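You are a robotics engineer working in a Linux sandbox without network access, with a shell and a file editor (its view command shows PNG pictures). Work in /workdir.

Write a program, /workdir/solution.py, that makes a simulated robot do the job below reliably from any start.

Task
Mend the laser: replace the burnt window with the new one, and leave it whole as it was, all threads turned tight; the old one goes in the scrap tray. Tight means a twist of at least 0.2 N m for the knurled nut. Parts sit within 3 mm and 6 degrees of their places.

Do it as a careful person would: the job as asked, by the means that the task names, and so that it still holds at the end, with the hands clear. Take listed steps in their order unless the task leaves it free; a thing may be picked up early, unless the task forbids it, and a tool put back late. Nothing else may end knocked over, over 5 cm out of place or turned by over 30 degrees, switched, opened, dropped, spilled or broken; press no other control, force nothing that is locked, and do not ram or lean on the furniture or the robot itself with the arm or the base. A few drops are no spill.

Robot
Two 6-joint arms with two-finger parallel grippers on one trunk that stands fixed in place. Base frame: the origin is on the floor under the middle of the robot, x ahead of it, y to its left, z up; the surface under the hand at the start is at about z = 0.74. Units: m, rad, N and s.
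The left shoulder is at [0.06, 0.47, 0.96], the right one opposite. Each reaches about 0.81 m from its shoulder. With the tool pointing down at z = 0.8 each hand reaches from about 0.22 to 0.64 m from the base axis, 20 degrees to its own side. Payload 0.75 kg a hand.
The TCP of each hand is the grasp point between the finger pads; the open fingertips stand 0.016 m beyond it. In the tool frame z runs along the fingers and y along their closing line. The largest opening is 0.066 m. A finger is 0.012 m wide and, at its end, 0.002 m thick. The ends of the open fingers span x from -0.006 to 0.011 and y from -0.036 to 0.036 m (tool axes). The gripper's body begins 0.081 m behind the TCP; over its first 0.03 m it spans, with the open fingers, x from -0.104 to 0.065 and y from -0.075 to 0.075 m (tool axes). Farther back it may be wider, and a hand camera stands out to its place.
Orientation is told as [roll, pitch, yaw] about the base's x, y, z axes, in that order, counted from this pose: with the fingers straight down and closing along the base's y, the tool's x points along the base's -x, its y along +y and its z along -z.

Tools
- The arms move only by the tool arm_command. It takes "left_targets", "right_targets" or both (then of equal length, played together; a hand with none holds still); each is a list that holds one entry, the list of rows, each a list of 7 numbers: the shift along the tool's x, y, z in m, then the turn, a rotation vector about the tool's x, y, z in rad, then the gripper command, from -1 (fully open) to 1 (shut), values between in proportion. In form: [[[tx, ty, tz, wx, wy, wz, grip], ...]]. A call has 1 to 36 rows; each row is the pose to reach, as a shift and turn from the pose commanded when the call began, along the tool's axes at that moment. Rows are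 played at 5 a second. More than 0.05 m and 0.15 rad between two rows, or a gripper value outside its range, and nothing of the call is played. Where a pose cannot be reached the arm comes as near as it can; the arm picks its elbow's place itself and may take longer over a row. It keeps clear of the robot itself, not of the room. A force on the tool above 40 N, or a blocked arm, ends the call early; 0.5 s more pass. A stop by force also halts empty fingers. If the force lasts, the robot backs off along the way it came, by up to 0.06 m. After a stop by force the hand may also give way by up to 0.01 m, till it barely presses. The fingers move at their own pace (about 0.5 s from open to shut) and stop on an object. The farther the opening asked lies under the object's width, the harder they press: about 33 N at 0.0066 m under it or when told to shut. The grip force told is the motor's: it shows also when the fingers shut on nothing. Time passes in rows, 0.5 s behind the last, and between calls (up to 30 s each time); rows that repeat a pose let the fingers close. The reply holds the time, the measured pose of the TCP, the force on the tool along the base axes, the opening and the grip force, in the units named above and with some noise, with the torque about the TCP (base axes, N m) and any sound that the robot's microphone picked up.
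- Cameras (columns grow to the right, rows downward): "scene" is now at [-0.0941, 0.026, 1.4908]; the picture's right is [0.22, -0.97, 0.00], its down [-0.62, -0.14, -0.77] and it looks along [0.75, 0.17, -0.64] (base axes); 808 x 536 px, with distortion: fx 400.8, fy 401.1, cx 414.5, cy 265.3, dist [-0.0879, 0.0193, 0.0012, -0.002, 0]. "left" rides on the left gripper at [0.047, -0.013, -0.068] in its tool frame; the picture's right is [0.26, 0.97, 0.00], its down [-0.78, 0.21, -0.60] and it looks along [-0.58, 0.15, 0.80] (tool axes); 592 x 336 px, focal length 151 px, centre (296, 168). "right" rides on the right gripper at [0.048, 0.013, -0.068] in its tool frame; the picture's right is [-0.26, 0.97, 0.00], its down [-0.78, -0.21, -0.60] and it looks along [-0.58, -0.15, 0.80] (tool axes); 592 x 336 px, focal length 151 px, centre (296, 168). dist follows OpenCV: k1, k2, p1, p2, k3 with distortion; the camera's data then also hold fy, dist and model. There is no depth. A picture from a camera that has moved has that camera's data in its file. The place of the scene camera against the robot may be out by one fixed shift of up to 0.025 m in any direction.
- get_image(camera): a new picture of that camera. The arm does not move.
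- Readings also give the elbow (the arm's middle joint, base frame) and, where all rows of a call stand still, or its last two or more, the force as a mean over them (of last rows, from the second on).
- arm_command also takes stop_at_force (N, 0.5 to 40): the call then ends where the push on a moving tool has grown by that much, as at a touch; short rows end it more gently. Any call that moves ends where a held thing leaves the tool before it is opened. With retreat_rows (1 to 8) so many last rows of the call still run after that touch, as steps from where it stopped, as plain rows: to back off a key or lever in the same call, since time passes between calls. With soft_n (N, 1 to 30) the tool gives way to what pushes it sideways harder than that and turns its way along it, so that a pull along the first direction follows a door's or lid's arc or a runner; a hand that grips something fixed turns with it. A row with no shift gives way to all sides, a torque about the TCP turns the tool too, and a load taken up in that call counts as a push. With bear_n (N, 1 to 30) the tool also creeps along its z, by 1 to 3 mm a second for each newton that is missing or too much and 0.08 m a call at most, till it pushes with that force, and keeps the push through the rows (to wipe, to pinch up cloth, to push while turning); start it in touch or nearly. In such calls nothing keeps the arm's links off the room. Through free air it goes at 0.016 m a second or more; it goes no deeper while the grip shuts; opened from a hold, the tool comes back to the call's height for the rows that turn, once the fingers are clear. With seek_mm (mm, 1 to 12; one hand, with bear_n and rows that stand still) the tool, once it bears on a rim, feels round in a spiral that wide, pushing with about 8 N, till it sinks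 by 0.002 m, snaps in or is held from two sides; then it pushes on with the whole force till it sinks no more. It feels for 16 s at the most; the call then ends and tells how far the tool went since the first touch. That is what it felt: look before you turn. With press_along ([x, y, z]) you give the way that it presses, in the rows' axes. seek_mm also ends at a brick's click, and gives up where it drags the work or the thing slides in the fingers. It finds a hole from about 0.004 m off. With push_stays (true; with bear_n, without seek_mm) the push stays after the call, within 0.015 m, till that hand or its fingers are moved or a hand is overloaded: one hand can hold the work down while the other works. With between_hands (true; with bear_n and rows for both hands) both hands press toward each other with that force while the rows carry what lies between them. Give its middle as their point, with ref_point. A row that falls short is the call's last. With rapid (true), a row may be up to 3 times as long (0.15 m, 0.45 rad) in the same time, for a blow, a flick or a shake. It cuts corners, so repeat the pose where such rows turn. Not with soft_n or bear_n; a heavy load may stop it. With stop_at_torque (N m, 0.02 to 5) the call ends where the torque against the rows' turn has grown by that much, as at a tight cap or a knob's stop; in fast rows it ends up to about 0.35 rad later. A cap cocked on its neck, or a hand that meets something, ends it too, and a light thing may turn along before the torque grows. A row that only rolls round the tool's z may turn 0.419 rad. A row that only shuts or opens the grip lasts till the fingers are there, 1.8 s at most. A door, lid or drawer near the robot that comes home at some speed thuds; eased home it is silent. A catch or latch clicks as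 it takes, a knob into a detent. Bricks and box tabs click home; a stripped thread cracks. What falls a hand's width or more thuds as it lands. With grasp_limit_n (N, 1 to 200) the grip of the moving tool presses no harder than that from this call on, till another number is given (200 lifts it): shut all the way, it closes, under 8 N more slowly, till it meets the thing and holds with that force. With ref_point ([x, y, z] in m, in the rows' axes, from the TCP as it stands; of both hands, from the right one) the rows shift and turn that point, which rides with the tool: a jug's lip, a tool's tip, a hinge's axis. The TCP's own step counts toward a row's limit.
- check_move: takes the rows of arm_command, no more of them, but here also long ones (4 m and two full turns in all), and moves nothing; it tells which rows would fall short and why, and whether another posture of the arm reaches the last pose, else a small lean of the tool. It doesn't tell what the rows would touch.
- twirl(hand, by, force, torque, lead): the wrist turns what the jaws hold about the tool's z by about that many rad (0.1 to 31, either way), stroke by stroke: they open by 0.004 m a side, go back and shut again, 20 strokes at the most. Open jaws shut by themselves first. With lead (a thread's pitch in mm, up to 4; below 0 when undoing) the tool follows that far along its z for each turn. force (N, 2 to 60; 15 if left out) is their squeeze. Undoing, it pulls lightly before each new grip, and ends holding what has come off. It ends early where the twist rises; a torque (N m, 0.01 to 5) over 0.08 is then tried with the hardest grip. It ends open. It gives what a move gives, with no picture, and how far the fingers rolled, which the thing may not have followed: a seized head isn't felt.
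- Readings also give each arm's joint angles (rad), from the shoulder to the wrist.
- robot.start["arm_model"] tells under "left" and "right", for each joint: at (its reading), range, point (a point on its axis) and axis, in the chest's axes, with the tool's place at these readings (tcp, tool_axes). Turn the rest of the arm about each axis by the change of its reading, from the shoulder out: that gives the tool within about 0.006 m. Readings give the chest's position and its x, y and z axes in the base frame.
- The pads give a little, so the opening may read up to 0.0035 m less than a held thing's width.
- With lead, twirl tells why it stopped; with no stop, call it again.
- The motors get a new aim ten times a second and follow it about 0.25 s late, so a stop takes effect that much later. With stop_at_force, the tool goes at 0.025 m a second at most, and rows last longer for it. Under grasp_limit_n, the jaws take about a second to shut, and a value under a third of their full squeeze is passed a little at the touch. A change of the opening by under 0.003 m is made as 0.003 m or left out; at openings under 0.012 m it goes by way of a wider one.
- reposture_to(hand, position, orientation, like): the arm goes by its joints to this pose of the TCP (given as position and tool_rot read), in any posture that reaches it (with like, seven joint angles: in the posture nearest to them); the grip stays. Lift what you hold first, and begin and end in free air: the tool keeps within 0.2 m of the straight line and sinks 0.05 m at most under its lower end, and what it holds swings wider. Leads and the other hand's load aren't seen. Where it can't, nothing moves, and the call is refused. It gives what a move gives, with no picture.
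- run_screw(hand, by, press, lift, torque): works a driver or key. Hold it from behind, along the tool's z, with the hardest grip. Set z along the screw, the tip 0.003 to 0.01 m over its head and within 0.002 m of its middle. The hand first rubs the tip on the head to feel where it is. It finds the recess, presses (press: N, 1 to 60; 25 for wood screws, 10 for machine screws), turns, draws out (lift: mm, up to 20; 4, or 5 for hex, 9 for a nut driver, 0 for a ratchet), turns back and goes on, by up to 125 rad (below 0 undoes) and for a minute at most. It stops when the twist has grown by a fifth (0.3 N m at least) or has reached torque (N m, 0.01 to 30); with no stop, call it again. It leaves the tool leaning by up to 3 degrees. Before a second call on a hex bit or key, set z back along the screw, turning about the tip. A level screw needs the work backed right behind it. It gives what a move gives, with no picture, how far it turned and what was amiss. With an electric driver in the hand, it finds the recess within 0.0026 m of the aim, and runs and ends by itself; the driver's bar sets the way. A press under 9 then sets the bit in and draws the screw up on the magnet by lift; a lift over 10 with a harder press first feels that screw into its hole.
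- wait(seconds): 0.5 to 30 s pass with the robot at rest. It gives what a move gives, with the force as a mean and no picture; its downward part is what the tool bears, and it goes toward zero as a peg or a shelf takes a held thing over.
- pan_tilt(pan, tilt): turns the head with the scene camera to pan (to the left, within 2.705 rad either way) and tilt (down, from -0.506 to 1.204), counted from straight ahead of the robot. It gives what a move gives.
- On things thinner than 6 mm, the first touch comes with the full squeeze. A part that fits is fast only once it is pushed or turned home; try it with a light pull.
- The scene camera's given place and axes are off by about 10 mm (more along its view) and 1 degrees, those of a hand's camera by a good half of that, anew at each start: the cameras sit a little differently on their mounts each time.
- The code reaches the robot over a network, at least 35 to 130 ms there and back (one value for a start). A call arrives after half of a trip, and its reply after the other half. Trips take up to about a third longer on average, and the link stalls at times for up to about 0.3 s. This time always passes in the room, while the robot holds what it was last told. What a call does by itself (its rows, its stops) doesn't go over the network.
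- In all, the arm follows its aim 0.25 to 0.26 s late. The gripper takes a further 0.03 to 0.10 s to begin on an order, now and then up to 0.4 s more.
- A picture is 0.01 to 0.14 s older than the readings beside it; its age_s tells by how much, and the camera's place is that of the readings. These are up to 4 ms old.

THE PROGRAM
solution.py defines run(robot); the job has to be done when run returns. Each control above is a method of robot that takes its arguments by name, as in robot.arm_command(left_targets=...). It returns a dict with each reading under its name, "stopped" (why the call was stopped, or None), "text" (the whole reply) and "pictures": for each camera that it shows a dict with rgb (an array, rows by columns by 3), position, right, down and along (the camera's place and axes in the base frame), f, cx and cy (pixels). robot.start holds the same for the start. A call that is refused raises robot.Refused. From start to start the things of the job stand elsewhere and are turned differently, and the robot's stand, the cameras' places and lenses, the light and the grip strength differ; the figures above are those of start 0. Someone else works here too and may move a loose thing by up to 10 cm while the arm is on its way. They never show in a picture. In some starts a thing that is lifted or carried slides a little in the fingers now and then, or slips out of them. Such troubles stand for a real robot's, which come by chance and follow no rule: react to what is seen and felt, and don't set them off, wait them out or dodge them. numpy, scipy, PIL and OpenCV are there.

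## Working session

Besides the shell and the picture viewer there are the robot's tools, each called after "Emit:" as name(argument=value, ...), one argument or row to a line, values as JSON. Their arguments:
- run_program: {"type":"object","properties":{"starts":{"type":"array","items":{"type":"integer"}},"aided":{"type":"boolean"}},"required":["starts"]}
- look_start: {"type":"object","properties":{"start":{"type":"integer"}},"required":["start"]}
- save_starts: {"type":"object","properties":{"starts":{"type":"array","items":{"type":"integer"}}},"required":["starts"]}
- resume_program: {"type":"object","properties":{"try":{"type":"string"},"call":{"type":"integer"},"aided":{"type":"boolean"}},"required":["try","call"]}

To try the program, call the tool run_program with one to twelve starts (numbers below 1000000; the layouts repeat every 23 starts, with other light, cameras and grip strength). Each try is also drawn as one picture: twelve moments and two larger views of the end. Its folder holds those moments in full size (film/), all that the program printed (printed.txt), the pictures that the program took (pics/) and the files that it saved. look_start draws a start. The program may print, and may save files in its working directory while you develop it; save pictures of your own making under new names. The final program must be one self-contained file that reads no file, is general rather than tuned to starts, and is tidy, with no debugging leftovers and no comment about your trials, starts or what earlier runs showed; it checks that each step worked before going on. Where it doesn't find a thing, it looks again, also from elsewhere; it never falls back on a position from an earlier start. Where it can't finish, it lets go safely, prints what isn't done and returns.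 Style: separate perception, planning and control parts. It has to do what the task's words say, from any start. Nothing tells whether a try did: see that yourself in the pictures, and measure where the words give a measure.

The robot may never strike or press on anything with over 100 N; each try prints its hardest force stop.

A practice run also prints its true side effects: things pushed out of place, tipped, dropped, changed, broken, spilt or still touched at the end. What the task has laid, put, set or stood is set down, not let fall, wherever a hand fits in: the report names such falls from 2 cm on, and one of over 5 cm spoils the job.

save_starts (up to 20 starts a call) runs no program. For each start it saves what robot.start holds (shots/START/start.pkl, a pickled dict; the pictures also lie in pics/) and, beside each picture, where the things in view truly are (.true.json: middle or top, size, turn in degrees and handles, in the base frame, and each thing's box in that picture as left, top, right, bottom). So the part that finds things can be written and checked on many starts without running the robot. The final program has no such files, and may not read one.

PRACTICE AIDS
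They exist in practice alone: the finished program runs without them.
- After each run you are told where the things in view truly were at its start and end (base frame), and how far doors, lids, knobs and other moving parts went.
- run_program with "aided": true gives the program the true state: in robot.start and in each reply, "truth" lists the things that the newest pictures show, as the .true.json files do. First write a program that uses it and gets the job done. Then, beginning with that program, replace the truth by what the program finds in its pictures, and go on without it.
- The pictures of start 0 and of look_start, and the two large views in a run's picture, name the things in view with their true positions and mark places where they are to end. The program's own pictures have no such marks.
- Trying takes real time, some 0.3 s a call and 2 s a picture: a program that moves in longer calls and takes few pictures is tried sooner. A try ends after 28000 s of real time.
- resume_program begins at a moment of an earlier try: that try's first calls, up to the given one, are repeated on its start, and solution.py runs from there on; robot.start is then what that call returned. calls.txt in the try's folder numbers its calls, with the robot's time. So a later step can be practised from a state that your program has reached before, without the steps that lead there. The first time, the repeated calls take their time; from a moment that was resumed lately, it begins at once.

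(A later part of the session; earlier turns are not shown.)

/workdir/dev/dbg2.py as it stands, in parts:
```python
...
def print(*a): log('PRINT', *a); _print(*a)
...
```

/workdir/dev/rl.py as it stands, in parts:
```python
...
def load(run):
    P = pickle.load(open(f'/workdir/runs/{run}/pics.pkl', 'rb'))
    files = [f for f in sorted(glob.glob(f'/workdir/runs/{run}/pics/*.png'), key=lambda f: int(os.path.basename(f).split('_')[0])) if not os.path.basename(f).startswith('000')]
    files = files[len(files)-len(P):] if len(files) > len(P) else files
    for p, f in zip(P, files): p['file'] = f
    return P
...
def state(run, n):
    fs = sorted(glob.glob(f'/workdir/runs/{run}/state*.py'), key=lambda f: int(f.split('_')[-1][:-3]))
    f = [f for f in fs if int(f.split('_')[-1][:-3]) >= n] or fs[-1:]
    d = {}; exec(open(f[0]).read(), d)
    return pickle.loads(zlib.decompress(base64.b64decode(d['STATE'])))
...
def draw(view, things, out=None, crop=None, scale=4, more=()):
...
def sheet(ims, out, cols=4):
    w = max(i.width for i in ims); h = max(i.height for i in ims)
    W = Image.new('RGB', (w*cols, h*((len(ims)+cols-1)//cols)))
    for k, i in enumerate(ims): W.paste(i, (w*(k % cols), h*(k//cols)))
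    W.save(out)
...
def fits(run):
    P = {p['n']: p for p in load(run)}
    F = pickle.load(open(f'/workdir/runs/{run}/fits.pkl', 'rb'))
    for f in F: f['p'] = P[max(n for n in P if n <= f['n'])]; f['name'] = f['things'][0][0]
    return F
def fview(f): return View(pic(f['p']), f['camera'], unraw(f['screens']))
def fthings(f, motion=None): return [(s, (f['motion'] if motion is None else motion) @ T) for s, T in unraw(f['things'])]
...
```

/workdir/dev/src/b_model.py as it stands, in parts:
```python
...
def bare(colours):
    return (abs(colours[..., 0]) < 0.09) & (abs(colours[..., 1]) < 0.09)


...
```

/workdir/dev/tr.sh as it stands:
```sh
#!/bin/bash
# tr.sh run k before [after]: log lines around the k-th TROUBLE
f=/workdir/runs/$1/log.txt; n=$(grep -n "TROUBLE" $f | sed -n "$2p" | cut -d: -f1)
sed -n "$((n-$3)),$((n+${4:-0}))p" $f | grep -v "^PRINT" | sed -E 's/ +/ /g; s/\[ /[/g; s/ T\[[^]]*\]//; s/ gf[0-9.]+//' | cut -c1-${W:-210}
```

Emit:
run_program(
  starts=[230,232,234,237,239,240,242,243,246,249,250,252],
  aided=true,
)

```text
start 230: the program ran to its end; ended at 1389 s after 726 calls; force stops 0; side effects: none; picture: runs/042_start230/film.png
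truly, at the start (base frame, m): new window middle [0.55, -0.143, 0.746], turned 44.0 degrees; air jet block middle [0.443, 0.01, 0.84], turned -90.0 degrees; copper nozzle middle [0.443, 0.01, 0.865], turned -90.0 degrees; knurled nut middle [0.443, 0.058, 0.868], turned -90.0 degrees; knurled nut middle [0.443, -0.038, 0.868], turned -90.0 degrees; burnt window middle [0.443, 0.01, 0.826], turned -90.0 degrees; scrap tray top [0.448, 0.28, 0.744], turned -90.0 degrees; clean pad middle [0.428, -0.24, 0.742], turned -90.0 degrees; scrap tray middle [0.448, 0.28, 0.755], turned -90.0 degrees
truly, at the end (base frame, m): new window middle [0.443, 0.009, 0.826], turned -90.0 degrees; air jet block middle [0.444, 0.01, 0.84], turned -90.0 degrees; copper nozzle middle [0.444, 0.009, 0.865], turned -90.0 degrees; knurled nut middle [0.443, 0.058, 0.868], turned 25.0 degrees; knurled nut middle [0.443, -0.038, 0.868], turned -3.0 degrees; burnt window middle [0.452, 0.281, 0.75], turned -90.0 degrees; scrap tray top [0.448, 0.28, 0.744], turned -90.0 degrees; scrap tray middle [0.448, 0.28, 0.755], turned -90.0 degrees; clean pad middle [0.428, -0.24, 0.742], turned -90.0 degrees
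The laser is mended, and the burnt window lies in the scrap tray.

start 232: the program ran to its end; ended at 1434 s after 760 calls; force stops 1, the hardest at 40 N; side effects: none; picture: runs/042_start232/film.png
truly, at the start (base frame, m): new window middle [0.322, -0.173, 0.75], turned 57.0 degrees; air jet block middle [0.443, 0.01, 0.84], turned -90.0 degrees; copper nozzle middle [0.443, 0.01, 0.865], turned -90.0 degrees; knurled nut middle [0.443, 0.058, 0.868], turned -90.0 degrees; knurled nut middle [0.443, -0.038, 0.868], turned -90.0 degrees; burnt window middle [0.443, 0.01, 0.826], turned -90.0 degrees; scrap tray top [0.448, 0.28, 0.744], turned -90.0 degrees; clean pad middle [0.318, -0.115, 0.742], turned -92.0 degrees; scrap tray middle [0.448, 0.28, 0.755], turned -90.0 degrees
truly, at the end (base frame, m): new window middle [0.443, 0.009, 0.826], turned -89.0 degrees; air jet block middle [0.444, 0.009, 0.84], turned -90.0 degrees; copper nozzle middle [0.444, 0.009, 0.865], turned -90.0 degrees; knurled nut middle [0.443, 0.058, 0.868], turned 31.0 degrees; knurled nut middle [0.443, -0.038, 0.868], turned 26.0 degrees; burnt window middle [0.448, 0.281, 0.75], turned -89.0 degrees; scrap tray top [0.448, 0.28, 0.744], turned -90.0 degrees; scrap tray middle [0.448, 0.28, 0.755], turned -90.0 degrees; clean pad middle [0.319, -0.114, 0.742], turned -92.0 degrees
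The air jet block: the left arm did not get through; trying again.
The laser is mended, and the burnt window lies in the scrap tray.

start 234: the program ran to its end; ended at 1145 s after 611 calls; force stops 1, the hardest at 40 N; side effects: none; picture: runs/042_start234/film.png
truly, at the start (base frame, m): new window middle [0.439, -0.178, 0.75], turned 43.0 degrees; air jet block middle [0.443, 0.01, 0.84], turned -90.0 degrees; copper nozzle middle [0.443, 0.01, 0.865], turned -90.0 degrees; knurled nut middle [0.443, 0.058, 0.868], turned -90.0 degrees; knurled nut middle [0.443, -0.038, 0.868], turned -90.0 degrees; burnt window middle [0.443, 0.01, 0.826], turned -90.0 degrees; scrap tray top [0.448, 0.28, 0.744], turned -90.0 degrees; clean pad middle [0.429, -0.265, 0.742], turned -99.0 degrees; scrap tray middle [0.448, 0.28, 0.755], turned -90.0 degrees
truly, at the end (base frame, m): new window middle [0.444, 0.009, 0.826], turned -90.0 degrees; air jet block middle [0.444, 0.01, 0.84], turned -90.0 degrees; copper nozzle middle [0.443, 0.009, 0.865], turned -90.0 degrees; knurled nut middle [0.655, 0.168, 0.753], turned -89.0 degrees; knurled nut middle [0.425, -0.134, 0.753], turned -168.0 degrees; burnt window middle [0.451, 0.279, 0.75], turned -91.0 degrees; scrap tray top [0.448, 0.28, 0.744], turned -90.0 degrees; scrap tray middle [0.448, 0.28, 0.755], turned -90.0 degrees; clean pad middle [0.429, -0.265, 0.742], turned -99.0 degrees
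The left nut: the fingers miss the left nut; trying again.
The right nut: the right arm did not get through; trying again.
The left nut: no hand can get at the left nut; trying again.
The left nut: no hand can get at the left nut; trying again.
The left nut: no hand can get at the left nut; trying again.
The left nut: no hand can get at the left nut; trying again.
The left nut: no hand can get at the left nut; trying again.
Stopped: no hand can get at the left nut. Not done: screw the left nut tight; screw the right nut tight; leave the burnt window in the scrap tray.

start 237: the program ran to its end; ended at 598 s after 329 calls; force stops 0; side effects: none; picture: runs/042_start237/film.png
truly, at the start (base frame, m): new window middle [0.509, -0.223, 0.75], turned -152.0 degrees; air jet block middle [0.443, 0.01, 0.84], turned -90.0 degrees; copper nozzle middle [0.443, 0.01, 0.865], turned -90.0 degrees; knurled nut middle [0.443, 0.058, 0.868], turned -90.0 degrees; knurled nut middle [0.443, -0.038, 0.868], turned -90.0 degrees; burnt window middle [0.443, 0.01, 0.826], turned -90.0 degrees; scrap tray top [0.448, 0.28, 0.744], turned -90.0 degrees; clean pad middle [0.523, -0.177, 0.742], turned -89.0 degrees; scrap tray middle [0.448, 0.28, 0.755], turned -90.0 degrees
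truly, at the end (base frame, m): new window middle [0.289, -0.018, 0.746], turned 95.0 degrees; air jet block middle [0.443, 0.01, 0.84], turned -90.0 degrees; copper nozzle middle [0.444, 0.01, 0.865], turned -90.0 degrees; knurled nut middle [0.388, 0.136, 0.753], turned 108.0 degrees; knurled nut middle [0.435, -0.129, 0.753], turned -166.0 degrees; burnt window middle [0.443, 0.01, 0.826], turned -90.0 degrees; scrap tray top [0.448, 0.28, 0.744], turned -90.0 degrees; scrap tray middle [0.448, 0.28, 0.755], turned -90.0 degrees
The nozzle: there is no room for the nozzle; trying again.
The nozzle: there is no room for the nozzle; trying again.
The nozzle: there is no room for the nozzle; trying again.
The nozzle: there is no room for the nozzle; trying again.
The nozzle: there is no room for the nozzle; trying again.
Stopped: there is no room for the nozzle. Not done: take off the nozzle; take off the air jet block; put the burnt window into the scrap tray; put on the new window; put on the air jet block; put on the nozzle; screw the left nut tight; screw the right nut tight; leave the burnt window in the scrap tray.
While clearing away: there is no room for the nozzle.

start 239: the program ran to its end; ended at 1265 s after 724 calls; force stops 0; side effects: none; picture: runs/042_start239/film.png
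truly, at the start (base frame, m): new window middle [0.34, -0.082, 0.746], turned -77.0 degrees; air jet block middle [0.443, 0.01, 0.84], turned -90.0 degrees; copper nozzle middle [0.443, 0.01, 0.865], turned -90.0 degrees; knurled nut middle [0.443, 0.058, 0.868], turned -90.0 degrees; knurled nut middle [0.443, -0.038, 0.868], turned -90.0 degrees; burnt window middle [0.443, 0.01, 0.826], turned -90.0 degrees; scrap tray top [0.448, 0.28, 0.744], turned -90.0 degrees; scrap tray middle [0.448, 0.28, 0.755], turned -90.0 degrees; clean pad middle [0.428, -0.24, 0.742], turned -90.0 degrees; leaflet middle [0.652, -0.024, 0.873], turned -96.0 degrees
truly, at the end (base frame, m): new window middle [0.443, 0.009, 0.826], turned -90.0 degrees; air jet block middle [0.443, 0.01, 0.84], turned -90.0 degrees; copper nozzle middle [0.444, 0.009, 0.865], turned -90.0 degrees; knurled nut middle [0.443, 0.058, 0.868], turned 26.0 degrees; knurled nut middle [0.443, -0.038, 0.868], turned 28.0 degrees; burnt window middle [0.453, 0.279, 0.75], turned -91.0 degrees; scrap tray top [0.448, 0.28, 0.744], turned -90.0 degrees; scrap tray middle [0.448, 0.28, 0.755], turned -90.0 degrees; clean pad middle [0.428, -0.24, 0.742], turned -90.0 degrees
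The laser is mended, and the burnt window lies in the scrap tray.

start 240: the program ran to its end; ended at 1450 s after 822 calls; force stops 2, the hardest at 40 N; side effects: none; picture: runs/042_start240/film.png
truly, at the start (base frame, m): new window middle [0.327, -0.259, 0.75], turned -55.0 degrees; air jet block middle [0.443, 0.01, 0.84], turned -90.0 degrees; copper nozzle middle [0.443, 0.01, 0.865], turned -90.0 degrees; knurled nut middle [0.443, 0.058, 0.868], turned -90.0 degrees; knurled nut middle [0.443, -0.038, 0.868], turned -90.0 degrees; burnt window middle [0.443, 0.01, 0.826], turned -90.0 degrees; scrap tray top [0.448, 0.28, 0.744], turned -90.0 degrees; clean pad middle [0.357, -0.203, 0.742], turned -103.0 degrees; scrap tray middle [0.448, 0.28, 0.755], turned -90.0 degrees; leaflet middle [0.749, 0.096, 0.873], turned -75.0 degrees
truly, at the end (base frame, m): new window middle [0.443, 0.009, 0.826], turned -89.0 degrees; air jet block middle [0.443, 0.01, 0.84], turned -90.0 degrees; copper nozzle middle [0.443, 0.009, 0.865], turned -90.0 degrees; knurled nut middle [0.443, 0.058, 0.868], turned 27.0 degrees; knurled nut middle [0.443, -0.038, 0.868], turned 30.0 degrees; burnt window middle [0.45, 0.28, 0.75], turned -90.0 degrees; scrap tray top [0.448, 0.28, 0.744], turned -90.0 degrees; scrap tray middle [0.448, 0.28, 0.755], turned -90.0 degrees; clean pad middle [0.357, -0.203, 0.742], turned -103.0 degrees
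The left nut: the left arm did not get through; trying again.
The left nut: the left arm did not get through; trying again.
The left nut: it does not show between the fingers; trying again.
The laser is mended, and the burnt window lies in the scrap tray.

start 242: the program ran to its end; ended at 1396 s after 776 calls; force stops 0; side effects: none; picture: runs/042_start242/film.png
truly, at the start (base frame, m): new window middle [0.542, -0.178, 0.75], turned -111.0 degrees; air jet block middle [0.443, 0.01, 0.84], turned -90.0 degrees; copper nozzle middle [0.443, 0.01, 0.865], turned -90.0 degrees; knurled nut middle [0.443, 0.058, 0.868], turned -90.0 degrees; knurled nut middle [0.443, -0.038, 0.868], turned -90.0 degrees; burnt window middle [0.443, 0.01, 0.826], turned -90.0 degrees; scrap tray top [0.448, 0.28, 0.744], turned -90.0 degrees; scrap tray middle [0.448, 0.28, 0.755], turned -90.0 degrees; clean pad middle [0.533, -0.239, 0.742], turned -77.0 degrees
truly, at the end (base frame, m): new window middle [0.444, 0.009, 0.826], turned -90.0 degrees; air jet block middle [0.443, 0.009, 0.84], turned -90.0 degrees; copper nozzle middle [0.444, 0.009, 0.865], turned -90.0 degrees; knurled nut middle [0.443, 0.058, 0.868], turned 29.0 degrees; knurled nut middle [0.443, -0.038, 0.868], turned 27.0 degrees; burnt window middle [0.451, 0.28, 0.75], turned -90.0 degrees; scrap tray top [0.448, 0.28, 0.744], turned -90.0 degrees; scrap tray middle [0.448, 0.28, 0.755], turned -90.0 degrees; clean pad middle [0.533, -0.239, 0.742], turned -77.0 degrees
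The laser is mended, and the burnt window lies in the scrap tray.

start 243: the program ran to its end; ended at 1267 s after 691 calls; force stops 0; side effects: none; picture: runs/042_start243/film.png
truly, at the start (base frame, m): new window middle [0.403, -0.287, 0.75], turned 90.0 degrees; air jet block middle [0.443, 0.01, 0.84], turned -90.0 degrees; copper nozzle middle [0.443, 0.01, 0.865], turned -90.0 degrees; knurled nut middle [0.443, 0.058, 0.868], turned -90.0 degrees; knurled nut middle [0.443, -0.038, 0.868], turned -90.0 degrees; burnt window middle [0.443, 0.01, 0.826], turned -90.0 degrees; scrap tray top [0.448, 0.28, 0.744], turned -90.0 degrees; scrap tray middle [0.448, 0.28, 0.755], turned -90.0 degrees; clean pad middle [0.362, -0.259, 0.742], turned -77.0 degrees; leaflet middle [0.697, -0.018, 0.873], turned -74.0 degrees
truly, at the end (base frame, m): new window middle [0.444, 0.009, 0.826], turned 90.0 degrees; air jet block middle [0.443, 0.01, 0.84], turned -90.0 degrees; copper nozzle middle [0.444, 0.009, 0.865], turned -90.0 degrees; knurled nut middle [0.443, 0.058, 0.868], turned 28.0 degrees; knurled nut middle [0.374, -0.148, 0.753], turned 115.0 degrees; burnt window middle [0.451, 0.279, 0.75], turned -91.0 degrees; scrap tray top [0.448, 0.28, 0.744], turned -90.0 degrees; clean pad middle [0.362, -0.259, 0.742], turned -77.0 degrees; scrap tray middle [0.448, 0.28, 0.755], turned -90.0 degrees
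The right nut: the right nut is not where it was; trying again.
The right nut: the right nut is not where it was; trying again.
The right nut: the right nut is not where it was; trying again.
The right nut: the right nut is not where it was; trying again.
The right nut: the right nut is not where it was; trying again.
Stopped: the right nut is not where it was. Not done: screw the right nut tight; leave the burnt window in the scrap tray.

start 246: the program ran to its end; ended at 1326 s after 718 calls; force stops 0; side effects: none; picture: runs/042_start246/film.png
truly, at the start (base frame, m): new window middle [0.305, -0.217, 0.746], turned -38.0 degrees; air jet block middle [0.443, 0.01, 0.84], turned -90.0 degrees; copper nozzle middle [0.443, 0.01, 0.865], turned -90.0 degrees; knurled nut middle [0.443, 0.058, 0.868], turned -90.0 degrees; knurled nut middle [0.443, -0.038, 0.868], turned -90.0 degrees; burnt window middle [0.443, 0.01, 0.826], turned -90.0 degrees; scrap tray top [0.448, 0.28, 0.744], turned -90.0 degrees; clean pad middle [0.428, -0.24, 0.742], turned -90.0 degrees; scrap tray middle [0.448, 0.28, 0.755], turned -90.0 degrees
truly, at the end (base frame, m): new window middle [0.443, 0.009, 0.826], turned -89.0 degrees; air jet block middle [0.443, 0.009, 0.84], turned -89.0 degrees; copper nozzle middle [0.444, 0.009, 0.865], turned -90.0 degrees; knurled nut middle [0.443, 0.058, 0.868], turned 24.0 degrees; knurled nut middle [0.443, -0.038, 0.868], turned 29.0 degrees; burnt window middle [0.45, 0.282, 0.75], turned -89.0 degrees; scrap tray top [0.448, 0.28, 0.744], turned -90.0 degrees; scrap tray middle [0.448, 0.28, 0.755], turned -90.0 degrees; clean pad middle [0.428, -0.24, 0.742], turned -90.0 degrees
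The laser is mended, and the burnt window lies in the scrap tray.

start 249: the program ran to its end; ended at 1177 s after 583 calls; force stops 0; side effects: none; picture: runs/042_start249/film.png
truly, at the start (base frame, m): new window middle [0.292, -0.016, 0.746], turned -58.0 degrees; air jet block middle [0.443, 0.01, 0.84], turned -90.0 degrees; copper nozzle middle [0.443, 0.01, 0.865], turned -90.0 degrees; knurled nut middle [0.443, 0.058, 0.868], turned -90.0 degrees; knurled nut middle [0.443, -0.038, 0.868], turned -90.0 degrees; burnt window middle [0.443, 0.01, 0.826], turned -90.0 degrees; scrap tray top [0.448, 0.28, 0.744], turned -90.0 degrees; clean pad middle [0.428, -0.24, 0.742], turned -90.0 degrees; scrap tray middle [0.448, 0.28, 0.755], turned -90.0 degrees
truly, at the end (base frame, m): new window middle [0.201, 0.014, 0.746], turned -63.0 degrees; air jet block middle [0.335, 0.146, 0.747], turned -89.0 degrees; copper nozzle middle [0.349, 0.322, 0.758], turned -89.0 degrees; knurled nut middle [0.443, 0.158, 0.753], turned 106.0 degrees; knurled nut middle [0.372, -0.119, 0.753], turned -170.0 degrees; burnt window middle [0.45, 0.279, 0.75], turned -90.0 degrees; scrap tray top [0.448, 0.28, 0.744], turned -90.0 degrees; scrap tray middle [0.448, 0.28, 0.755], turned -90.0 degrees; clean pad middle [0.428, -0.24, 0.742], turned -90.0 degrees
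The new window: the new window is not where it was; trying again.
The new window: the new window is nowhere to be seen; trying again.
The new window: the new window is nowhere to be seen; trying again.
The new window: the new window is nowhere to be seen; trying again.
The new window: the new window is nowhere to be seen; trying again.
Stopped: the new window is nowhere to be seen. Not done: put on the new window; put on the air jet block; put on the nozzle; screw the left nut tight; screw the right nut tight; leave the burnt window in the scrap tray.

start 250: the program ran to its end; ended at 1243 s after 674 calls; force stops 0; side effects: none; picture: runs/042_start250/film.png
truly, at the start (base frame, m): new window middle [0.312, -0.013, 0.746], turned -138.0 degrees; air jet block middle [0.443, 0.11, 0.84], turned -90.0 degrees; copper nozzle middle [0.443, 0.11, 0.865], turned -90.0 degrees; knurled nut middle [0.443, 0.158, 0.868], turned -90.0 degrees; knurled nut middle [0.443, 0.062, 0.868], turned -90.0 degrees; burnt window middle [0.443, 0.11, 0.826], turned -90.0 degrees; scrap tray top [0.448, 0.38, 0.744], turned -90.0 degrees; clean pad middle [0.428, -0.14, 0.742], turned -90.0 degrees; scrap tray middle [0.448, 0.38, 0.755], turned -90.0 degrees; leaflet middle [0.684, -0.012, 0.873], turned -92.0 degrees
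truly, at the end (base frame, m): new window middle [0.444, 0.109, 0.826], turned -90.0 degrees; air jet block middle [0.443, 0.109, 0.84], turned -90.0 degrees; copper nozzle middle [0.444, 0.109, 0.865], turned -90.0 degrees; knurled nut middle [0.443, 0.158, 0.868], turned -15.0 degrees; knurled nut middle [0.443, 0.062, 0.868], turned 11.0 degrees; burnt window middle [0.452, 0.381, 0.75], turned -90.0 degrees; scrap tray top [0.448, 0.38, 0.744], turned -90.0 degrees; scrap tray middle [0.448, 0.38, 0.755], turned -90.0 degrees; clean pad middle [0.428, -0.14, 0.742], turned -90.0 degrees
The new window: the new window is not where it was; trying again.
The laser is mended, and the burnt window lies in the scrap tray.

start 252: the program ran to its end; ended at 1007 s after 582 calls; force stops 0; side effects: none; picture: runs/042_start252/film.png
truly, at the start (base frame, m): new window middle [0.438, -0.294, 0.75], turned 135.0 degrees; air jet block middle [0.443, 0.01, 0.84], turned -90.0 degrees; copper nozzle middle [0.443, 0.01, 0.865], turned -90.0 degrees; knurled nut middle [0.443, 0.058, 0.868], turned -90.0 degrees; knurled nut middle [0.443, -0.038, 0.868], turned -90.0 degrees; burnt window middle [0.443, 0.01, 0.826], turned -90.0 degrees; scrap tray top [0.448, 0.28, 0.744], turned -90.0 degrees; clean pad middle [0.409, -0.257, 0.742], turned -104.0 degrees; scrap tray middle [0.448, 0.28, 0.755], turned -90.0 degrees
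truly, at the end (base frame, m): new window middle [0.359, 0.008, 0.746], turned 91.0 degrees; air jet block middle [0.33, 0.15, 0.747], turned -89.0 degrees; copper nozzle middle [0.342, 0.32, 0.758], turned -88.0 degrees; knurled nut middle [0.438, 0.15, 0.753], turned 107.0 degrees; knurled nut middle [0.387, -0.124, 0.753], turned -167.0 degrees; burnt window middle [0.45, 0.282, 0.75], turned -89.0 degrees; scrap tray top [0.448, 0.28, 0.744], turned -90.0 degrees; clean pad middle [0.409, -0.257, 0.742], turned -104.0 degrees; scrap tray middle [0.448, 0.28, 0.755], turned -90.0 degrees
The new window: the new window does not go onto the studs; trying again.
The new window: the new window does not go onto the studs; trying again.
The new window: it does not show between the fingers; trying again.
The new window: there is no room for the new window; trying again.
The new window: there is no room for the new window; trying again.
Stopped: there is no room for the new window. Not done: put on the new window; put on the air jet block; put on the nozzle; screw the left nut tight; screw the right nut tight; leave the burnt window in the scrap tray.
While clearing away: there is no room for the new window.
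```

```bash
cd /workdir; W=170 dev/tr.sh 042_start234 1 24 0; echo; W=250 dev/tr.sh 042_start234 2 8 0; echo;  W=250 dev/tr.sh 042_start232 1 8 0
```

```text
#146 t285 arm l 4r [1. -0.3 -4.5] g-0.15 p[443.2 62.2 888.1] r[-1.4 -3.8 -133.7] F[-9.9 9.9 -4.6] w38.2 
#147 t286 arm l 1r [-0.1 1. -3. ] g-0.15 p[443.9 61.3 892. ] r[-1.3 -3.8 -133.7] F[-11.3 10.4 -3.5] w38.2 
 settle True 3 [-0.2 0.7 -0.7] [-0.3 -0.3 -0. ] st 0.580
#148 t287 arm l 2r [0. 0. 0.] g1.00 p[443.6 61.7 892.1] r[-1.4 -3.8 -133.8] F[0. -1.6 0.9] w24.1 
#149 t289 arm l 8r [0.3 0.1 -0. ] g1.00 p[443.4 61.6 892.4] r[1.1 3.9 43.1] F[9.7 -9.2 5.7] w24.1 
#150 t291 arm l 9r [-0.2 0.4 -7.2] g1.00 p[443.1 61.7 892.8] r[1.3 3.8 44.1] F[-0.7 -0.4 -5.4] w24.1 
#151 t292 arm l 2r [-1.2 0.2 8.7] g1.00 p[443.3 61.6 892.6] r[1.3 3.8 44. ] F[7.3 -9.4 6.1] w24.1 
 free False 2
#152 t293 arm l 2r [0. 0. 0.] g-0.15 p[445.1 61.8 892.4] r[0.9 3.8 44. ] F[7.6 -7.8 2. ] w38.2 
#153 t296 arm l 8r [0.3 0.1 -0. ] g-0.15 p[445.3 63.1 890.9] r[-1.3 -3.7 -133.1] F[10.1 -10.3 2.5] w38.2 
#154 t296 arm l 1r [-2.3 -0.4 0.4] g-0.15 p[445.2 63.2 890.4] r[-1.3 -3.7 -133.5] F[12. -13. 2.5] w38.2 
#155 t297 arm l 1r [-0.8 0.5 -1.1] g-0.15 p[444.7 62.6 890.1] r[-1.3 -3.7 -133.6] F[6.1 -4.5 -0.4] w38.2 
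 settle True 2 [-1. -0.6 1.2] [-0.3 -0.3 -0.1] st 0.579
#156 t298 arm l 2r [0. 0. 0.] g1.00 p[444.5 62.7 890.2] r[-1.3 -3.7 -133.6] F[5.8 -5.1 0.5] w24.1 
#157 t301 arm l 8r [0.3 0.1 -0. ] g1.00 p[443. 60.8 894.9] r[1.1 3.8 43.2] F[-12.9 14.8 -2.7] w24.1 
#158 t302 arm l 6r [-1.2 0.3 -11. ] g1.00 p[442. 62.8 896. ] r[1.8 3.6 44. ] F[-8.5 6.6 -6.2] w24.1 
#159 t303 arm l 2r [-0.6 -0. 8.9] g1.00 p[443.6 61.7 895.4] r[1. 3.6 43.9] F[15.7 -17.2 9.2] w24.1 
 free False 2
#160 t305 arm l 2r [0. 0. 0.] g-0.15 p[443.1 62.2 895.7] r[1.2 3.6 44. ] F[-5.9 6. -3. ] w38.2 
#161 t307 arm l 8r [0.3 0.1 -0. ] g-0.15 p[443.4 62.6 895.7] r[-1.3 -3.7 -133.4] F[-0.3 0.9 -0.1] w38.2 
#162 t308 arm l 1r [-0.9 0. 3.7] g-0.15 p[444.2 61.2 893.6] r[-0.9 -3.7 -133.5] F[9.6 -9.8 3.6] w38.2 
#163 t308 arm l 1r [0.2 -0.4 1.2] g-0.15 p[444.1 61.3 893.4] r[-0.9 -3.7 -133.5] F[8.1 -8.9 2.9] w38.2 
 settle True 2 [-0.4 0.7 -2.1] [0. 0. -0.2] st 0.579
#164 t310 arm l 2r [0. 0. 0.] g1.00 p[444.1 61.4 893.2] r[-0.9 -3.7 -133.9] F[3.3 -4.5 2.2] w0.0 
!! TROUBLE in unscrew: the fingers miss the left nut

#238 t437 arm r 8r [0.3 0. -0. ] g-0.15 p[441.2 -40.4 893. ] r[-0.7 3.3 -42. ] F[-12. -12.6 -1.5] w38.2 
#239 t437 arm r 1r [-3.6 0.1 1.2] g-0.15 p[441.5 -41.3 885.3] r[-0.9 3. -43.1] F[12.5 13.9 3.1] w38.2 
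#240 t438 arm r 1r [0.4 0.4 -3.1] g-0.15 p[440.7 -41.5 885.8] r[-1. 3.1 -43.1] F[-12.9 -13.9 -5.5] w38.2 
#241 t439 arm r 1r [-0.3 0.4 -2.1] g-0.15 p[441.7 -40.8 888.9] r[-0.7 3.1 -42.6] F[-15.6 -14.7 -5.3] w38.2 
 settle True 3 [1.1 -0.2 1.8] [-0. -0. -0.3] st 0.591
#242 t440 arm r 2r [0. 0. 0.] g1.00 p[442.1 -40.5 888.9] r[-0.5 3.1 -42.5] F[18. 21.5 6.8] w24.1 
#243 t442 arm r 8r [0.3 0. -0. ] g1.00 p[443.4 -42. 889.4] r[0.9 -3.1 134.3] F[11.5 13.3 4.4] w24.1 
#244 t444 arm r 5r [-2.4 0.1 -5.8] g1.00 p[443.1 -42. 889.6] r[1.2 -3. 134.7] F[-15.2 -16.3 -3.2] w24.1 stopped in row 4 (right hand): the force on the tool passed its limit at 40 N (the readings are from after the stop); the commanded pose is now th
!! TROUBLE in _comes_free: the right arm did not get through

#439 t862 arm l 4r [1.6 -3.2 -0.1] g-0.92 p[333.4 236.7 758.1] r[-6.8 11.4 91.4] F[-11.6 7.1 10.9] w66.1 
#440 t863 arm l 1r [-1.7 2.5 1.5] g-0.92 p[338.7 234.7 759.6] r[-9.6 12.7 91.1] F[3.7 -1.4 13.7] w66.1 
#441 t865 arm l 5r [0.9 -1.6 0.2] g-0.92 p[339.7 234.8 758.5] r[-7.4 11.9 91.9] F[-4.9 4.8 6.8] w65.8 
#442 t866 arm l 1r [-1.6 3.9 1.3] g-0.92 p[339.7 234.5 758.8] r[-8.3 12. 91.4] F[4.9 1. 15.9] w66.1 
#443 t866 arm l 1r [-0.1 1.7 0. ] g-0.92 p[339.1 234.3 759.1] r[-8.8 12.5 90.7] F[4. 1.5 18.2] w65.8 
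 settle False 8 [-4.3 1.7 -3.2] [1.3 2. 0. ] st 0.315
#444 t869 arm l 9r [3.2 -3.3 -11.7] g-0.92 p[331.8 237.3 763.7] r[-6.3 10.9 91.6] F[-0.6 0. 0.8] w66.1 
#445 t871 arm l 10r [-0.5 -1.5 10. ] g-0.92 p[331.3 237.4 757.8] r[-6.3 10.9 90.3] F[1.1 0.8 5.8] w66.1 stopped in row 10 (left hand): the force on the tool passed its limit at 40 N (the readings are from after the stop); the commanded pose is now th
!! TROUBLE in _grip: the left arm did not get through
```

```bash
cd /workdir; W=230 dev/tr.sh 042_start240 1 7 0; echo; W=230 dev/tr.sh 042_start240 2 7 0; echo;  W=200 dev/tr.sh 042_start240 3 12 0; echo; W=200 dev/tr.sh 042_start243 1 4 6;
```

```text
#132 t258 arm l 8r [0.1 0. -0. ] g1.00 p[444. 59.1 887.9] r[0.3 0. 37.7] F[14.5 -16.1 5.5] w24.6 
#133 t260 arm l 2r [0. 0. 0.] g-0.15 p[443.9 59.2 888.1] r[0.4 0. 38.2] F[-5.3 6.4 -0.5] w37.8 
#134 t263 arm l 8r [0.1 0. -0. ] g-0.15 p[444.2 59. 887.6] r[-0.2 0.1 -139. ] F[-5.7 5.5 -4.3] w37.8 
 settle True 0 [-0.3 -0.3 -0.4] [-0. -0. 0.] st 0.577
#135 t264 arm l 2r [0. 0. 0.] g1.00 p[443.8 59.3 887.8] r[-0.4 0.1 -139.1] F[-14.7 16.5 -5. ] w24.6 
#136 t266 arm l 8r [0.1 0. -0. ] g1.00 p[443. 58.3 888.4] r[0.4 -0.1 37.8] F[4.9 -5.9 0.8] w24.6 
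#137 t268 arm l 9r [-1.4 -0. -10. ] g1.00 p[442.8 58.4 888.6] r[0.9 0. 38.8] F[-6. 6.1 -0.2] w24.6 stopped in row 9 (left hand): the force on the tool passed its limit at 40 N (the readings are from after the stop); the commanded 
!! TROUBLE in _comes_free: the left arm did not get through

 free False 2
#161 t304 arm l 2r [0. 0. 0.] g-0.15 p[443.5 58.9 888.3] r[-0.5 -0.5 38.6] F[1.4 -1.4 0.3] w38.4 
#162 t306 arm l 8r [0.1 0. -0. ] g-0.15 p[444. 58.8 887.9] r[0.6 0.4 -138.5] F[-10. 10.4 -4.7] w38.4 
 settle True 0 [-0.3 -0.5 0.2] [0.5 0.5 -0.3] st 0.575
#163 t307 arm l 2r [0. 0. 0.] g1.00 p[443.7 59.2 888.6] r[0.5 0.4 -138.9] F[1.5 -1.9 0.6] w24.1 
#164 t310 arm l 8r [0.1 0. -0. ] g1.00 p[442.7 58.5 889.1] r[-0.4 -0.4 37.6] F[-18.5 19.6 -8.2] w24.1 
#165 t312 arm l 10r [-0.6 -0.2 -10.5] g1.00 p[442.7 58.5 889.3] r[0.4 -0.4 38.7] F[-2. 2.7 -0.8] w24.1 stopped in row 9 (left hand): the force on the tool passed its limit at 40 N (the readings are from after the stop); the comman
!! TROUBLE in _comes_free: the left arm did not get through

#569 t1023 arm l 1r [-0.3 0.5 0.7] g-0.34 p[406.7 426.8 769.3] r[0.6 0.6 88.4] F[-5.6 -0.2 -0.3] w43.7 
#570 t1024 arm l 1r [-0.1 1.7 0.8] g-0.34 p[407.8 428.1 769.2] r[0.3 0. 87.9] F[4.3 -0.7 0.1] w43.7 
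#571 t1025 arm l 1r [-0.4 1.1 0.2] g-0.34 p[407.7 427.2 769.2] r[0.3 0.2 87.9] F[2.3 -1.2 -0.5] w43.7 
#572 t1026 arm l 1r [-0.9 0.4 0.1] g-0.34 p[407.6 427.5 769.2] r[0.3 0.2 88. ] F[6.5 -2.1 0.3] w43.7 
#573 t1027 arm l 1r [0.2 0.4 0.1] g-0.34 p[407.3 428. 768.9] r[0.3 0.1 88. ] F[5.1 -0.2 -0.8] w43.7 
 settle True 6 [-0.8 0.3 -0.1] [0. -0.2 0.1] st 0.351
#574 t1028 arm l 2r [0. 0. 0.] g1.00 p[407. 428.4 768.8] r[0.3 0. 87.9] F[6.1 -0.4 0.3] w24.1 
 grip 24.1 [-0.5 -0.1 -0. ] 8
#575 t1031 arm l 11r [-0.2 -3.6 -22.2] g1.00 p[406.4 427.8 788.9] r[0.3 -0.2 88. ] F[-3.2 0.5 -4.1] w24.1 
#576 image left
 fit 0.54 61 [0.1 -0. -0. ] [-0. -0.4 -0. ]
 fit 0.54 61 [0.4 -0. -0. ] [-0. -0.3 -0. ]
!! TROUBLE in _check_hold: it does not show between the fingers

#629 t1137 arm r 13r [0. 0.4 51. ] g-0.34 p[424. -136.1 792.6] r[0. -1. -86.9] F[2.2 1.9 1.2] w44.2 
 settle True 0 [-0.5 -0.2 0.8] [-0.1 0. -0.2] st 0.497
#630 image right
 fit 0.00 91 [0. 0. 0.] [1.2 -0. 0.3]
!! TROUBLE in _find: the right nut is not where it was
#631 t1139 arm l 2r [0. 0. 0.] g-1.00 p[279.6 417.6 1058.5] r[-2.3 2.4 4.6] F[1.2 0. 1.7] w66.0 
#632 t1140 arm r 2r [0. 0. 0.] g-1.00 p[424.1 -136.2 792.4] r[0. -1. -86.9] F[1.9 1.9 0.7] w66.0 
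#633 t1142 arm r 9r [0.6 -0.1 -25.6] g-1.00 p[421.8 -138.3 810.6] r[-0.6 -1.6 -87.3] F[-3.1 -4.6 -3.9] w66.0 
#634 t1146 arm r 12r [-2.2 -0.1 -123.7] g-1.00 p[422.4 -136.7 934.5] r[-0.2 -1.5 -86.9] F[-4.9 -4.7 -5.5] w66.0 
#635 t1150 arm r 22r [-280. -150. -109.] g-1.00 p[290.7 -419.7 1052.8] r[-0.8 -1.8 1.1] F[9.7 2.8 4.1] w66.0 
```

```bash
cd /workdir; grep -E "^= search|^  found" runs/042_start243/log.txt | tail -8 | cut -c1-200; echo; grep -n "STEP put on the new" runs/042_start252/log.txt; awk '/STEP put on the new/{f=1} f' runs/042_start252/log.txt | grep -E "^  (held|toseat|sight|found|grip)|TROUBLE" | cut -c1-130 | head -48; echo; grep -B22 -m1 "settle False" runs/042_start232/log.txt | grep -v "^#" | cut -c1-200
```

```text
= search scrap tray [453.1 288.6 740. ] [0.  0.  0.1] [('scra', [448.0, 280.0, 755.0], -90.0, 0)]
= search right nut [ 372.5 -137.9  740. ] [0. 0. 0.] [('knur', [443.0, 58.0, 868.0], 28.0, 0), ('knur', [374.0, -148.0, 753.0], 115.0, 90)]
= search scrap tray [453.1 288.9 740. ] [ 0.   0.  -0.1] [('scra', [448.0, 280.0, 755.0], -90.0, 0)]
= search right nut [ 372.3 -138.   740. ] [0. 0. 0.] [('knur', [443.0, 58.0, 868.0], 28.0, 0), ('knur', [374.0, -148.0, 753.0], 115.0, 90)]
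= search scrap tray [453.9 289.1 740. ] [ 0.   0.  -0.1] [('scra', [448.0, 280.0, 755.0], -90.0, 0)]
= search right nut [ 372.6 -137.9  740. ] [0. 0. 0.] [('knur', [443.0, 58.0, 868.0], 28.0, 0), ('knur', [374.0, -148.0, 753.0], 115.0, 90)]
= search scrap tray [453.1 288.8 740. ] [ 0.  0. -0.] [('scra', [448.0, 280.0, 755.0], -90.0, 0)]
= search right nut [ 372.7 -137.9  740. ] [0. 0. 0.] [('knur', [443.0, 58.0, 868.0], 28.0, 0), ('knur', [374.0, -148.0, 753.0], 115.0, 90)]

582:== STEP put on the new window t=764 real=500
  found [300.2 -29.5 739.5] [-0.2  0.2 -2.8] [('new ', [300.0, -25.0, 746.0], 88.0, 0), ('burn', [450.0, 282.0, 750.0], -89.0, 0)]
  found [299.4 -28.6 739.5] [-0.3 -0.2 -3. ] [('new ', [300.0, -25.0, 746.0], 88.0, 0), ('burn', [450.0, 282.0, 750.0], -89.0, 0)]
  grip 43.4 [0.2 0.7 0.1] 2
  held [298.8 -28.6 757.8] [-0.2 -0.1 -3.2] in [ 1.8 -0.1 20. ] [('new ', [300.0, -25.0, 764.0], 88.0, 0), ('burn', [450.0, 282.0,
  held [444.    5.9 897.5] [-0.6 -0.5 -0. ] in [ 1.8 -0.1 20.1] [('new ', [444.0, 10.0, 903.0], 90.0, 1), ('burn', [450.0, 282.0, 
  held [442.7   8.3 875.9] [ 0.1  0.  -0.4] in [ 1.8 -0.1 20.1] [('new ', [443.0, 12.0, 882.0], 90.0, 0), ('burn', [450.0, 282.0, 
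  sight True twist [-1.7  1.6 -0.2] offset [ 2.  -1.5  3.1]
  toseat [ 1.7  1.3 56.2] tilt 0.4
  held [443.2   7.3 872.6] [-0.  -0.3 -0.1] in [ 1.8 -0.1 20.1] [('new ', [441.0, 11.0, 879.0], 90.0, 1), ('burn', [450.0, 282.0, 
  sight True twist [-1.7  1.2 -0.2] offset [ 3.  -1.5  3.3]
  toseat [ 1.4  0.2 52.8] tilt 0.6
  held [444.9   5.6 863.6] [-0.6 -0.7 -0. ] in [ 1.8 -0.1 20. ] [('new ', [442.0, 9.0, 870.0], 90.0, 1), ('burn', [450.0, 282.0, 7
  sight True twist [-1.7  1.  -0.3] offset [ 3.6 -1.6  3.5]
  toseat [ 2.8 -1.4 43.7] tilt 1.1
  held [442.7   7.2 866.3] [ 0.3 -0.7  0. ] in [ 1.6 -0.1 19.9] [('new ', [439.0, 11.0, 873.0], 90.0, 1), ('burn', [450.0, 282.0, 
  sight True twist [-1.7  0.4 -0.3] offset [ 5.1 -1.6  3.8]
  toseat [ 1.5  0.2 46.6] tilt 1.2
  held [442.1   6.1 866.5] [ 0.2 -0.7  0. ] in [ 1.5 -0.1 19.8] [('new ', [437.0, 10.0, 873.0], 90.0, 1), ('burn', [450.0, 282.0, 
  sight True twist [-1.7 -0.2 -0.3] offset [ 6.8 -1.6  4.1]
  toseat [ 1.1 -1.  46.9] tilt 1.3
  held [442.3   7.8 866.9] [ 0.3 -0.5  0.1] in [ 1.3 -0.1 19.6] [('new ', [436.0, 11.0, 873.0], 90.0, 2), ('burn', [450.0, 282.0, 
  sight True twist [-1.6 -0.3 -0.3] offset [ 7.2 -1.3  4.1]
  toseat [-0.1  1.  46.9] tilt 0.8
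  held [441.2   6.7 866.8] [ 0.3 -0.6 -0.2] in [ 1.1 -0.2 19.4] [('new ', [435.0, 10.0, 873.0], 90.0, 2), ('burn', [450.0, 282.0, 
  sight True twist [-1.7 -0.3 -0.3] offset [ 7.2 -1.5  4.1]
  toseat [-1.7 -0.6 46.9] tilt 0.7
  held [443.6   5.8 866.7] [ 0.3 -0.8  0.1] in [ 0.9 -0.2 19.2] [('new ', [437.0, 9.0, 873.0], 90.0, 2), ('burn', [450.0, 282.0, 7
  sight True twist [-1.7 -0.5 -0.3] offset [ 7.7 -1.6  4.2]
  toseat [ 1.3 -1.3 46.8] tilt 1.0
  held [442.3   8.6 866.6] [ 0.3 -0.6  0. ] in [ 0.7 -0.2 19.1] [('new ', [435.0, 12.0, 873.0], 90.0, 2), ('burn', [450.0, 282.0, 
  sight True twist [-1.6 -0.6 -0.3] offset [ 7.8 -1.4  4.2]
  toseat [-0.4  1.7 46.6] tilt 0.7
  held [441.5   6.2 866.6] [ 0.2 -0.8  0. ] in [ 0.6 -0.2 19. ] [('new ', [434.0, 9.0, 873.0], 90.0, 2), ('burn', [450.0, 282.0, 7
  sight True twist [-1.6 -0.4 -0.3] offset [ 7.5 -1.4  4.1]
  toseat [-1.7 -0.8 46.5] tilt 0.7
  held [444.2   5.3 866.1] [ 0.2 -0.3  0. ] in [ 0.3 -0.2 18.8] [('new ', [438.0, 8.0, 873.0], 90.0, 2), ('burn', [450.0, 282.0, 7
  sight True twist [-1.6 -0.9 -0.3] offset [ 8.6 -1.4  4.3]
  toseat [ 2.6 -1.7 46.4] tilt 0.8
!! TROUBLE in put_on: the new window does not go onto the studs
  held [442.5   7.2 875.9] [ 0.6  0.5 -0.3] in [ 0.3 -0.2 18.7] [('new ', [435.0, 10.0, 883.0], 90.0, 3), ('burn', [450.0, 282.0, 
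  held [441.1   8.4 893.5] [-0.   0.1 -0.6] in [ 0.3 -0.2 18.8] [('new ', [434.0, 12.0, 900.0], 89.0, 3), ('burn', [450.0, 282.0, 
  held [441.5   8.  876. ] [ 0.8  0.6 -0.5] in [ 0.3 -0.2 18.7] [('new ', [434.0, 11.0, 882.0], 90.0, 4), ('burn', [450.0, 282.0, 
  sight True twist [-1.5 -0.8  0. ] offset [ 8.4 -0.8  4. ]
  toseat [-1.5  1.5 55.7] tilt 1.1
  held [443.8   7.  872.4] [0.1 0.1 0. ] in [ 0.3 -0.2 18.7] [('new ', [436.0, 10.0, 879.0], 90.0, 3), ('burn', [450.0, 282.0, 750
  sight True twist [-1.6 -0.9 -0.1] offset [ 8.8 -1.   4.1]
  toseat [ 1.3 -0.1 52.5] tilt 0.1
  held [443.8   4.9 866.2] [ 0.3 -0.2 -0.2] in [ 0.1 -0.2 18.5] [('new ', [436.0, 7.0, 873.0], 90.0, 3), ('burn', [450.0, 282.0, 7

   fit 0.92 98 [0.1 0.  0.1] [ 0.1 -0.4  0.5]
  found [337.3 229.2 741.3] [ 0.4 -0.  -0.1] [('air ', [340.0, 233.0, 747.0], -88.0, 0)]
  settle True 0 [-0.1  1.2 -1.7] [0.2 0.3 0. ] st 0.317
   fit 0.89 96 [-0.3  0.2 -0.4] [-0.3 -1.6  0.7]
  found [337.  227.5 742. ] [ 0.1  0.2 -0.5] [('air ', [340.0, 233.0, 747.0], -88.0, 0)]
  settle False 8 [-4.3  1.7 -3.2] [1.3 2.  0. ] st 0.315
```

```bash
cd /workdir; cat > /tmp/t1.py <<'E'
exec(open('/workdir/dev/rl.py').read())
ims=[]
for run in ('042_start237','042_start252','042_start243'):
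    s=state(run,9999); bare=np.unpackbits(s['bare'])[:190*420].reshape(190,420)
    P=[p for p in load(run) if p['cam']=='scene']
    ims.append(Image.open(P[-1]['file']).crop((80,200,700,500)))
    ims.append(Image.fromarray((bare[::-1,::-1]*255).astype(np.uint8)).resize((620,280)).convert('RGB'))
sheet(ims,'/tmp/a.png',2)
E
python3 /tmp/t1.py
```

```text
(no output)
```

View /tmp/a.png

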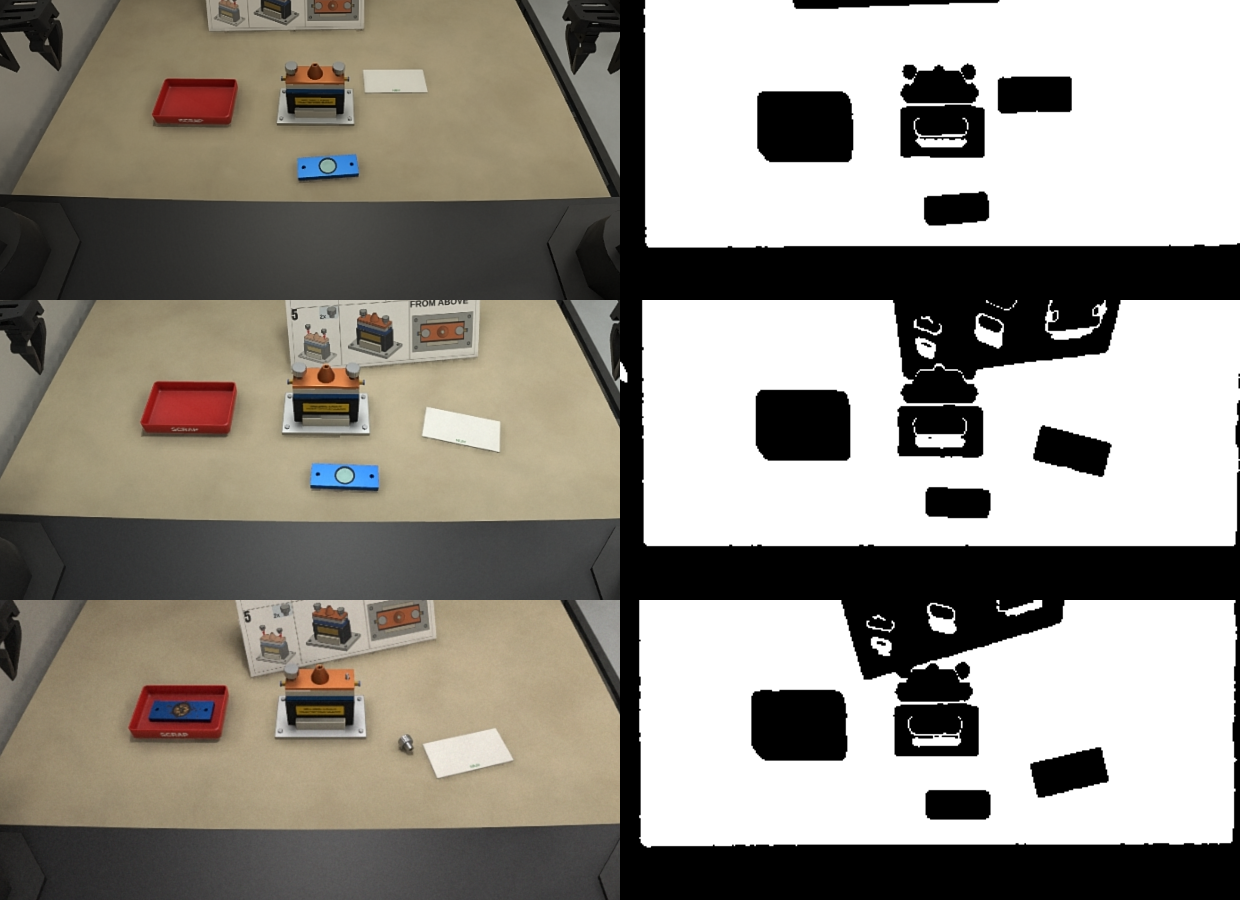

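```bash
cd /workdir; cat > /tmp/t1.py <<'E'
exec(open('/workdir/dev/rl.py').read())
F=fits('042_start252')
fs=[f for f in F if f['name']=='BODY' and len(f['things'])==1 and f['n']>380]
ims=[draw(fview(f),fthings(f),crop=(220,0,400,200),scale=3,more=[fthings(f,np.eye(4))]) for f in (fs[1],fs[4])]
sheet(ims,'/tmp/a.png',2)
last=None
for p in load('042_start243'):
    n=[(np.round(np.array(t['centre'])*1000).tolist(),t['tilt']) for t in p['truth'] if 'nut' in t['name'] and t['centre'][1]<-0.08]
    if n and n!=last: print(p['n'],p['cam'],n); last=n
E
python3 /tmp/t1.py; grep -n "^== " runs/042_start243/log.txt | cut -c1-80; grep "held" runs/042_start237/log.txt | tail -2
```

```text
277 right [([423.0, -135.0, 784.0], 0)]
283 right [([424.0, -133.0, 753.0], 0)]
630 right [([374.0, -148.0, 753.0], 90)]
69:== STEP lay the new window ready t=115 real=89
115:== STEP take off the left nut t=171 real=130
249:== STEP take off the right nut t=332 real=236
392:== STEP take off the nozzle t=521 real=357
449:== STEP take off the air jet block t=592 real=404
504:== STEP put the burnt window into the scrap tray t=656 real=442
566:== STEP put on the new window t=723 real=485
645:== STEP put on the air jet block t=789 real=532
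740:== STEP put on the nozzle t=866 real=582
815:== STEP screw the left nut tight t=927 real=622
976:== STEP screw the right nut tight t=1104 real=735
1094:== END real=828
  held [442.1   3.1 847.6] [-0.  -0.4 -0.2] in [ 3.5 -0.  16.4] [('copp', [443.0, 10.0, 865.0], -90.0, 0)]
  held [441.    3.7 875.3] [0.7 1.1 0. ] in [ 3.8 -0.  16.4] [('copp', [442.0, 11.0, 893.0], -90.0, 2)]
```

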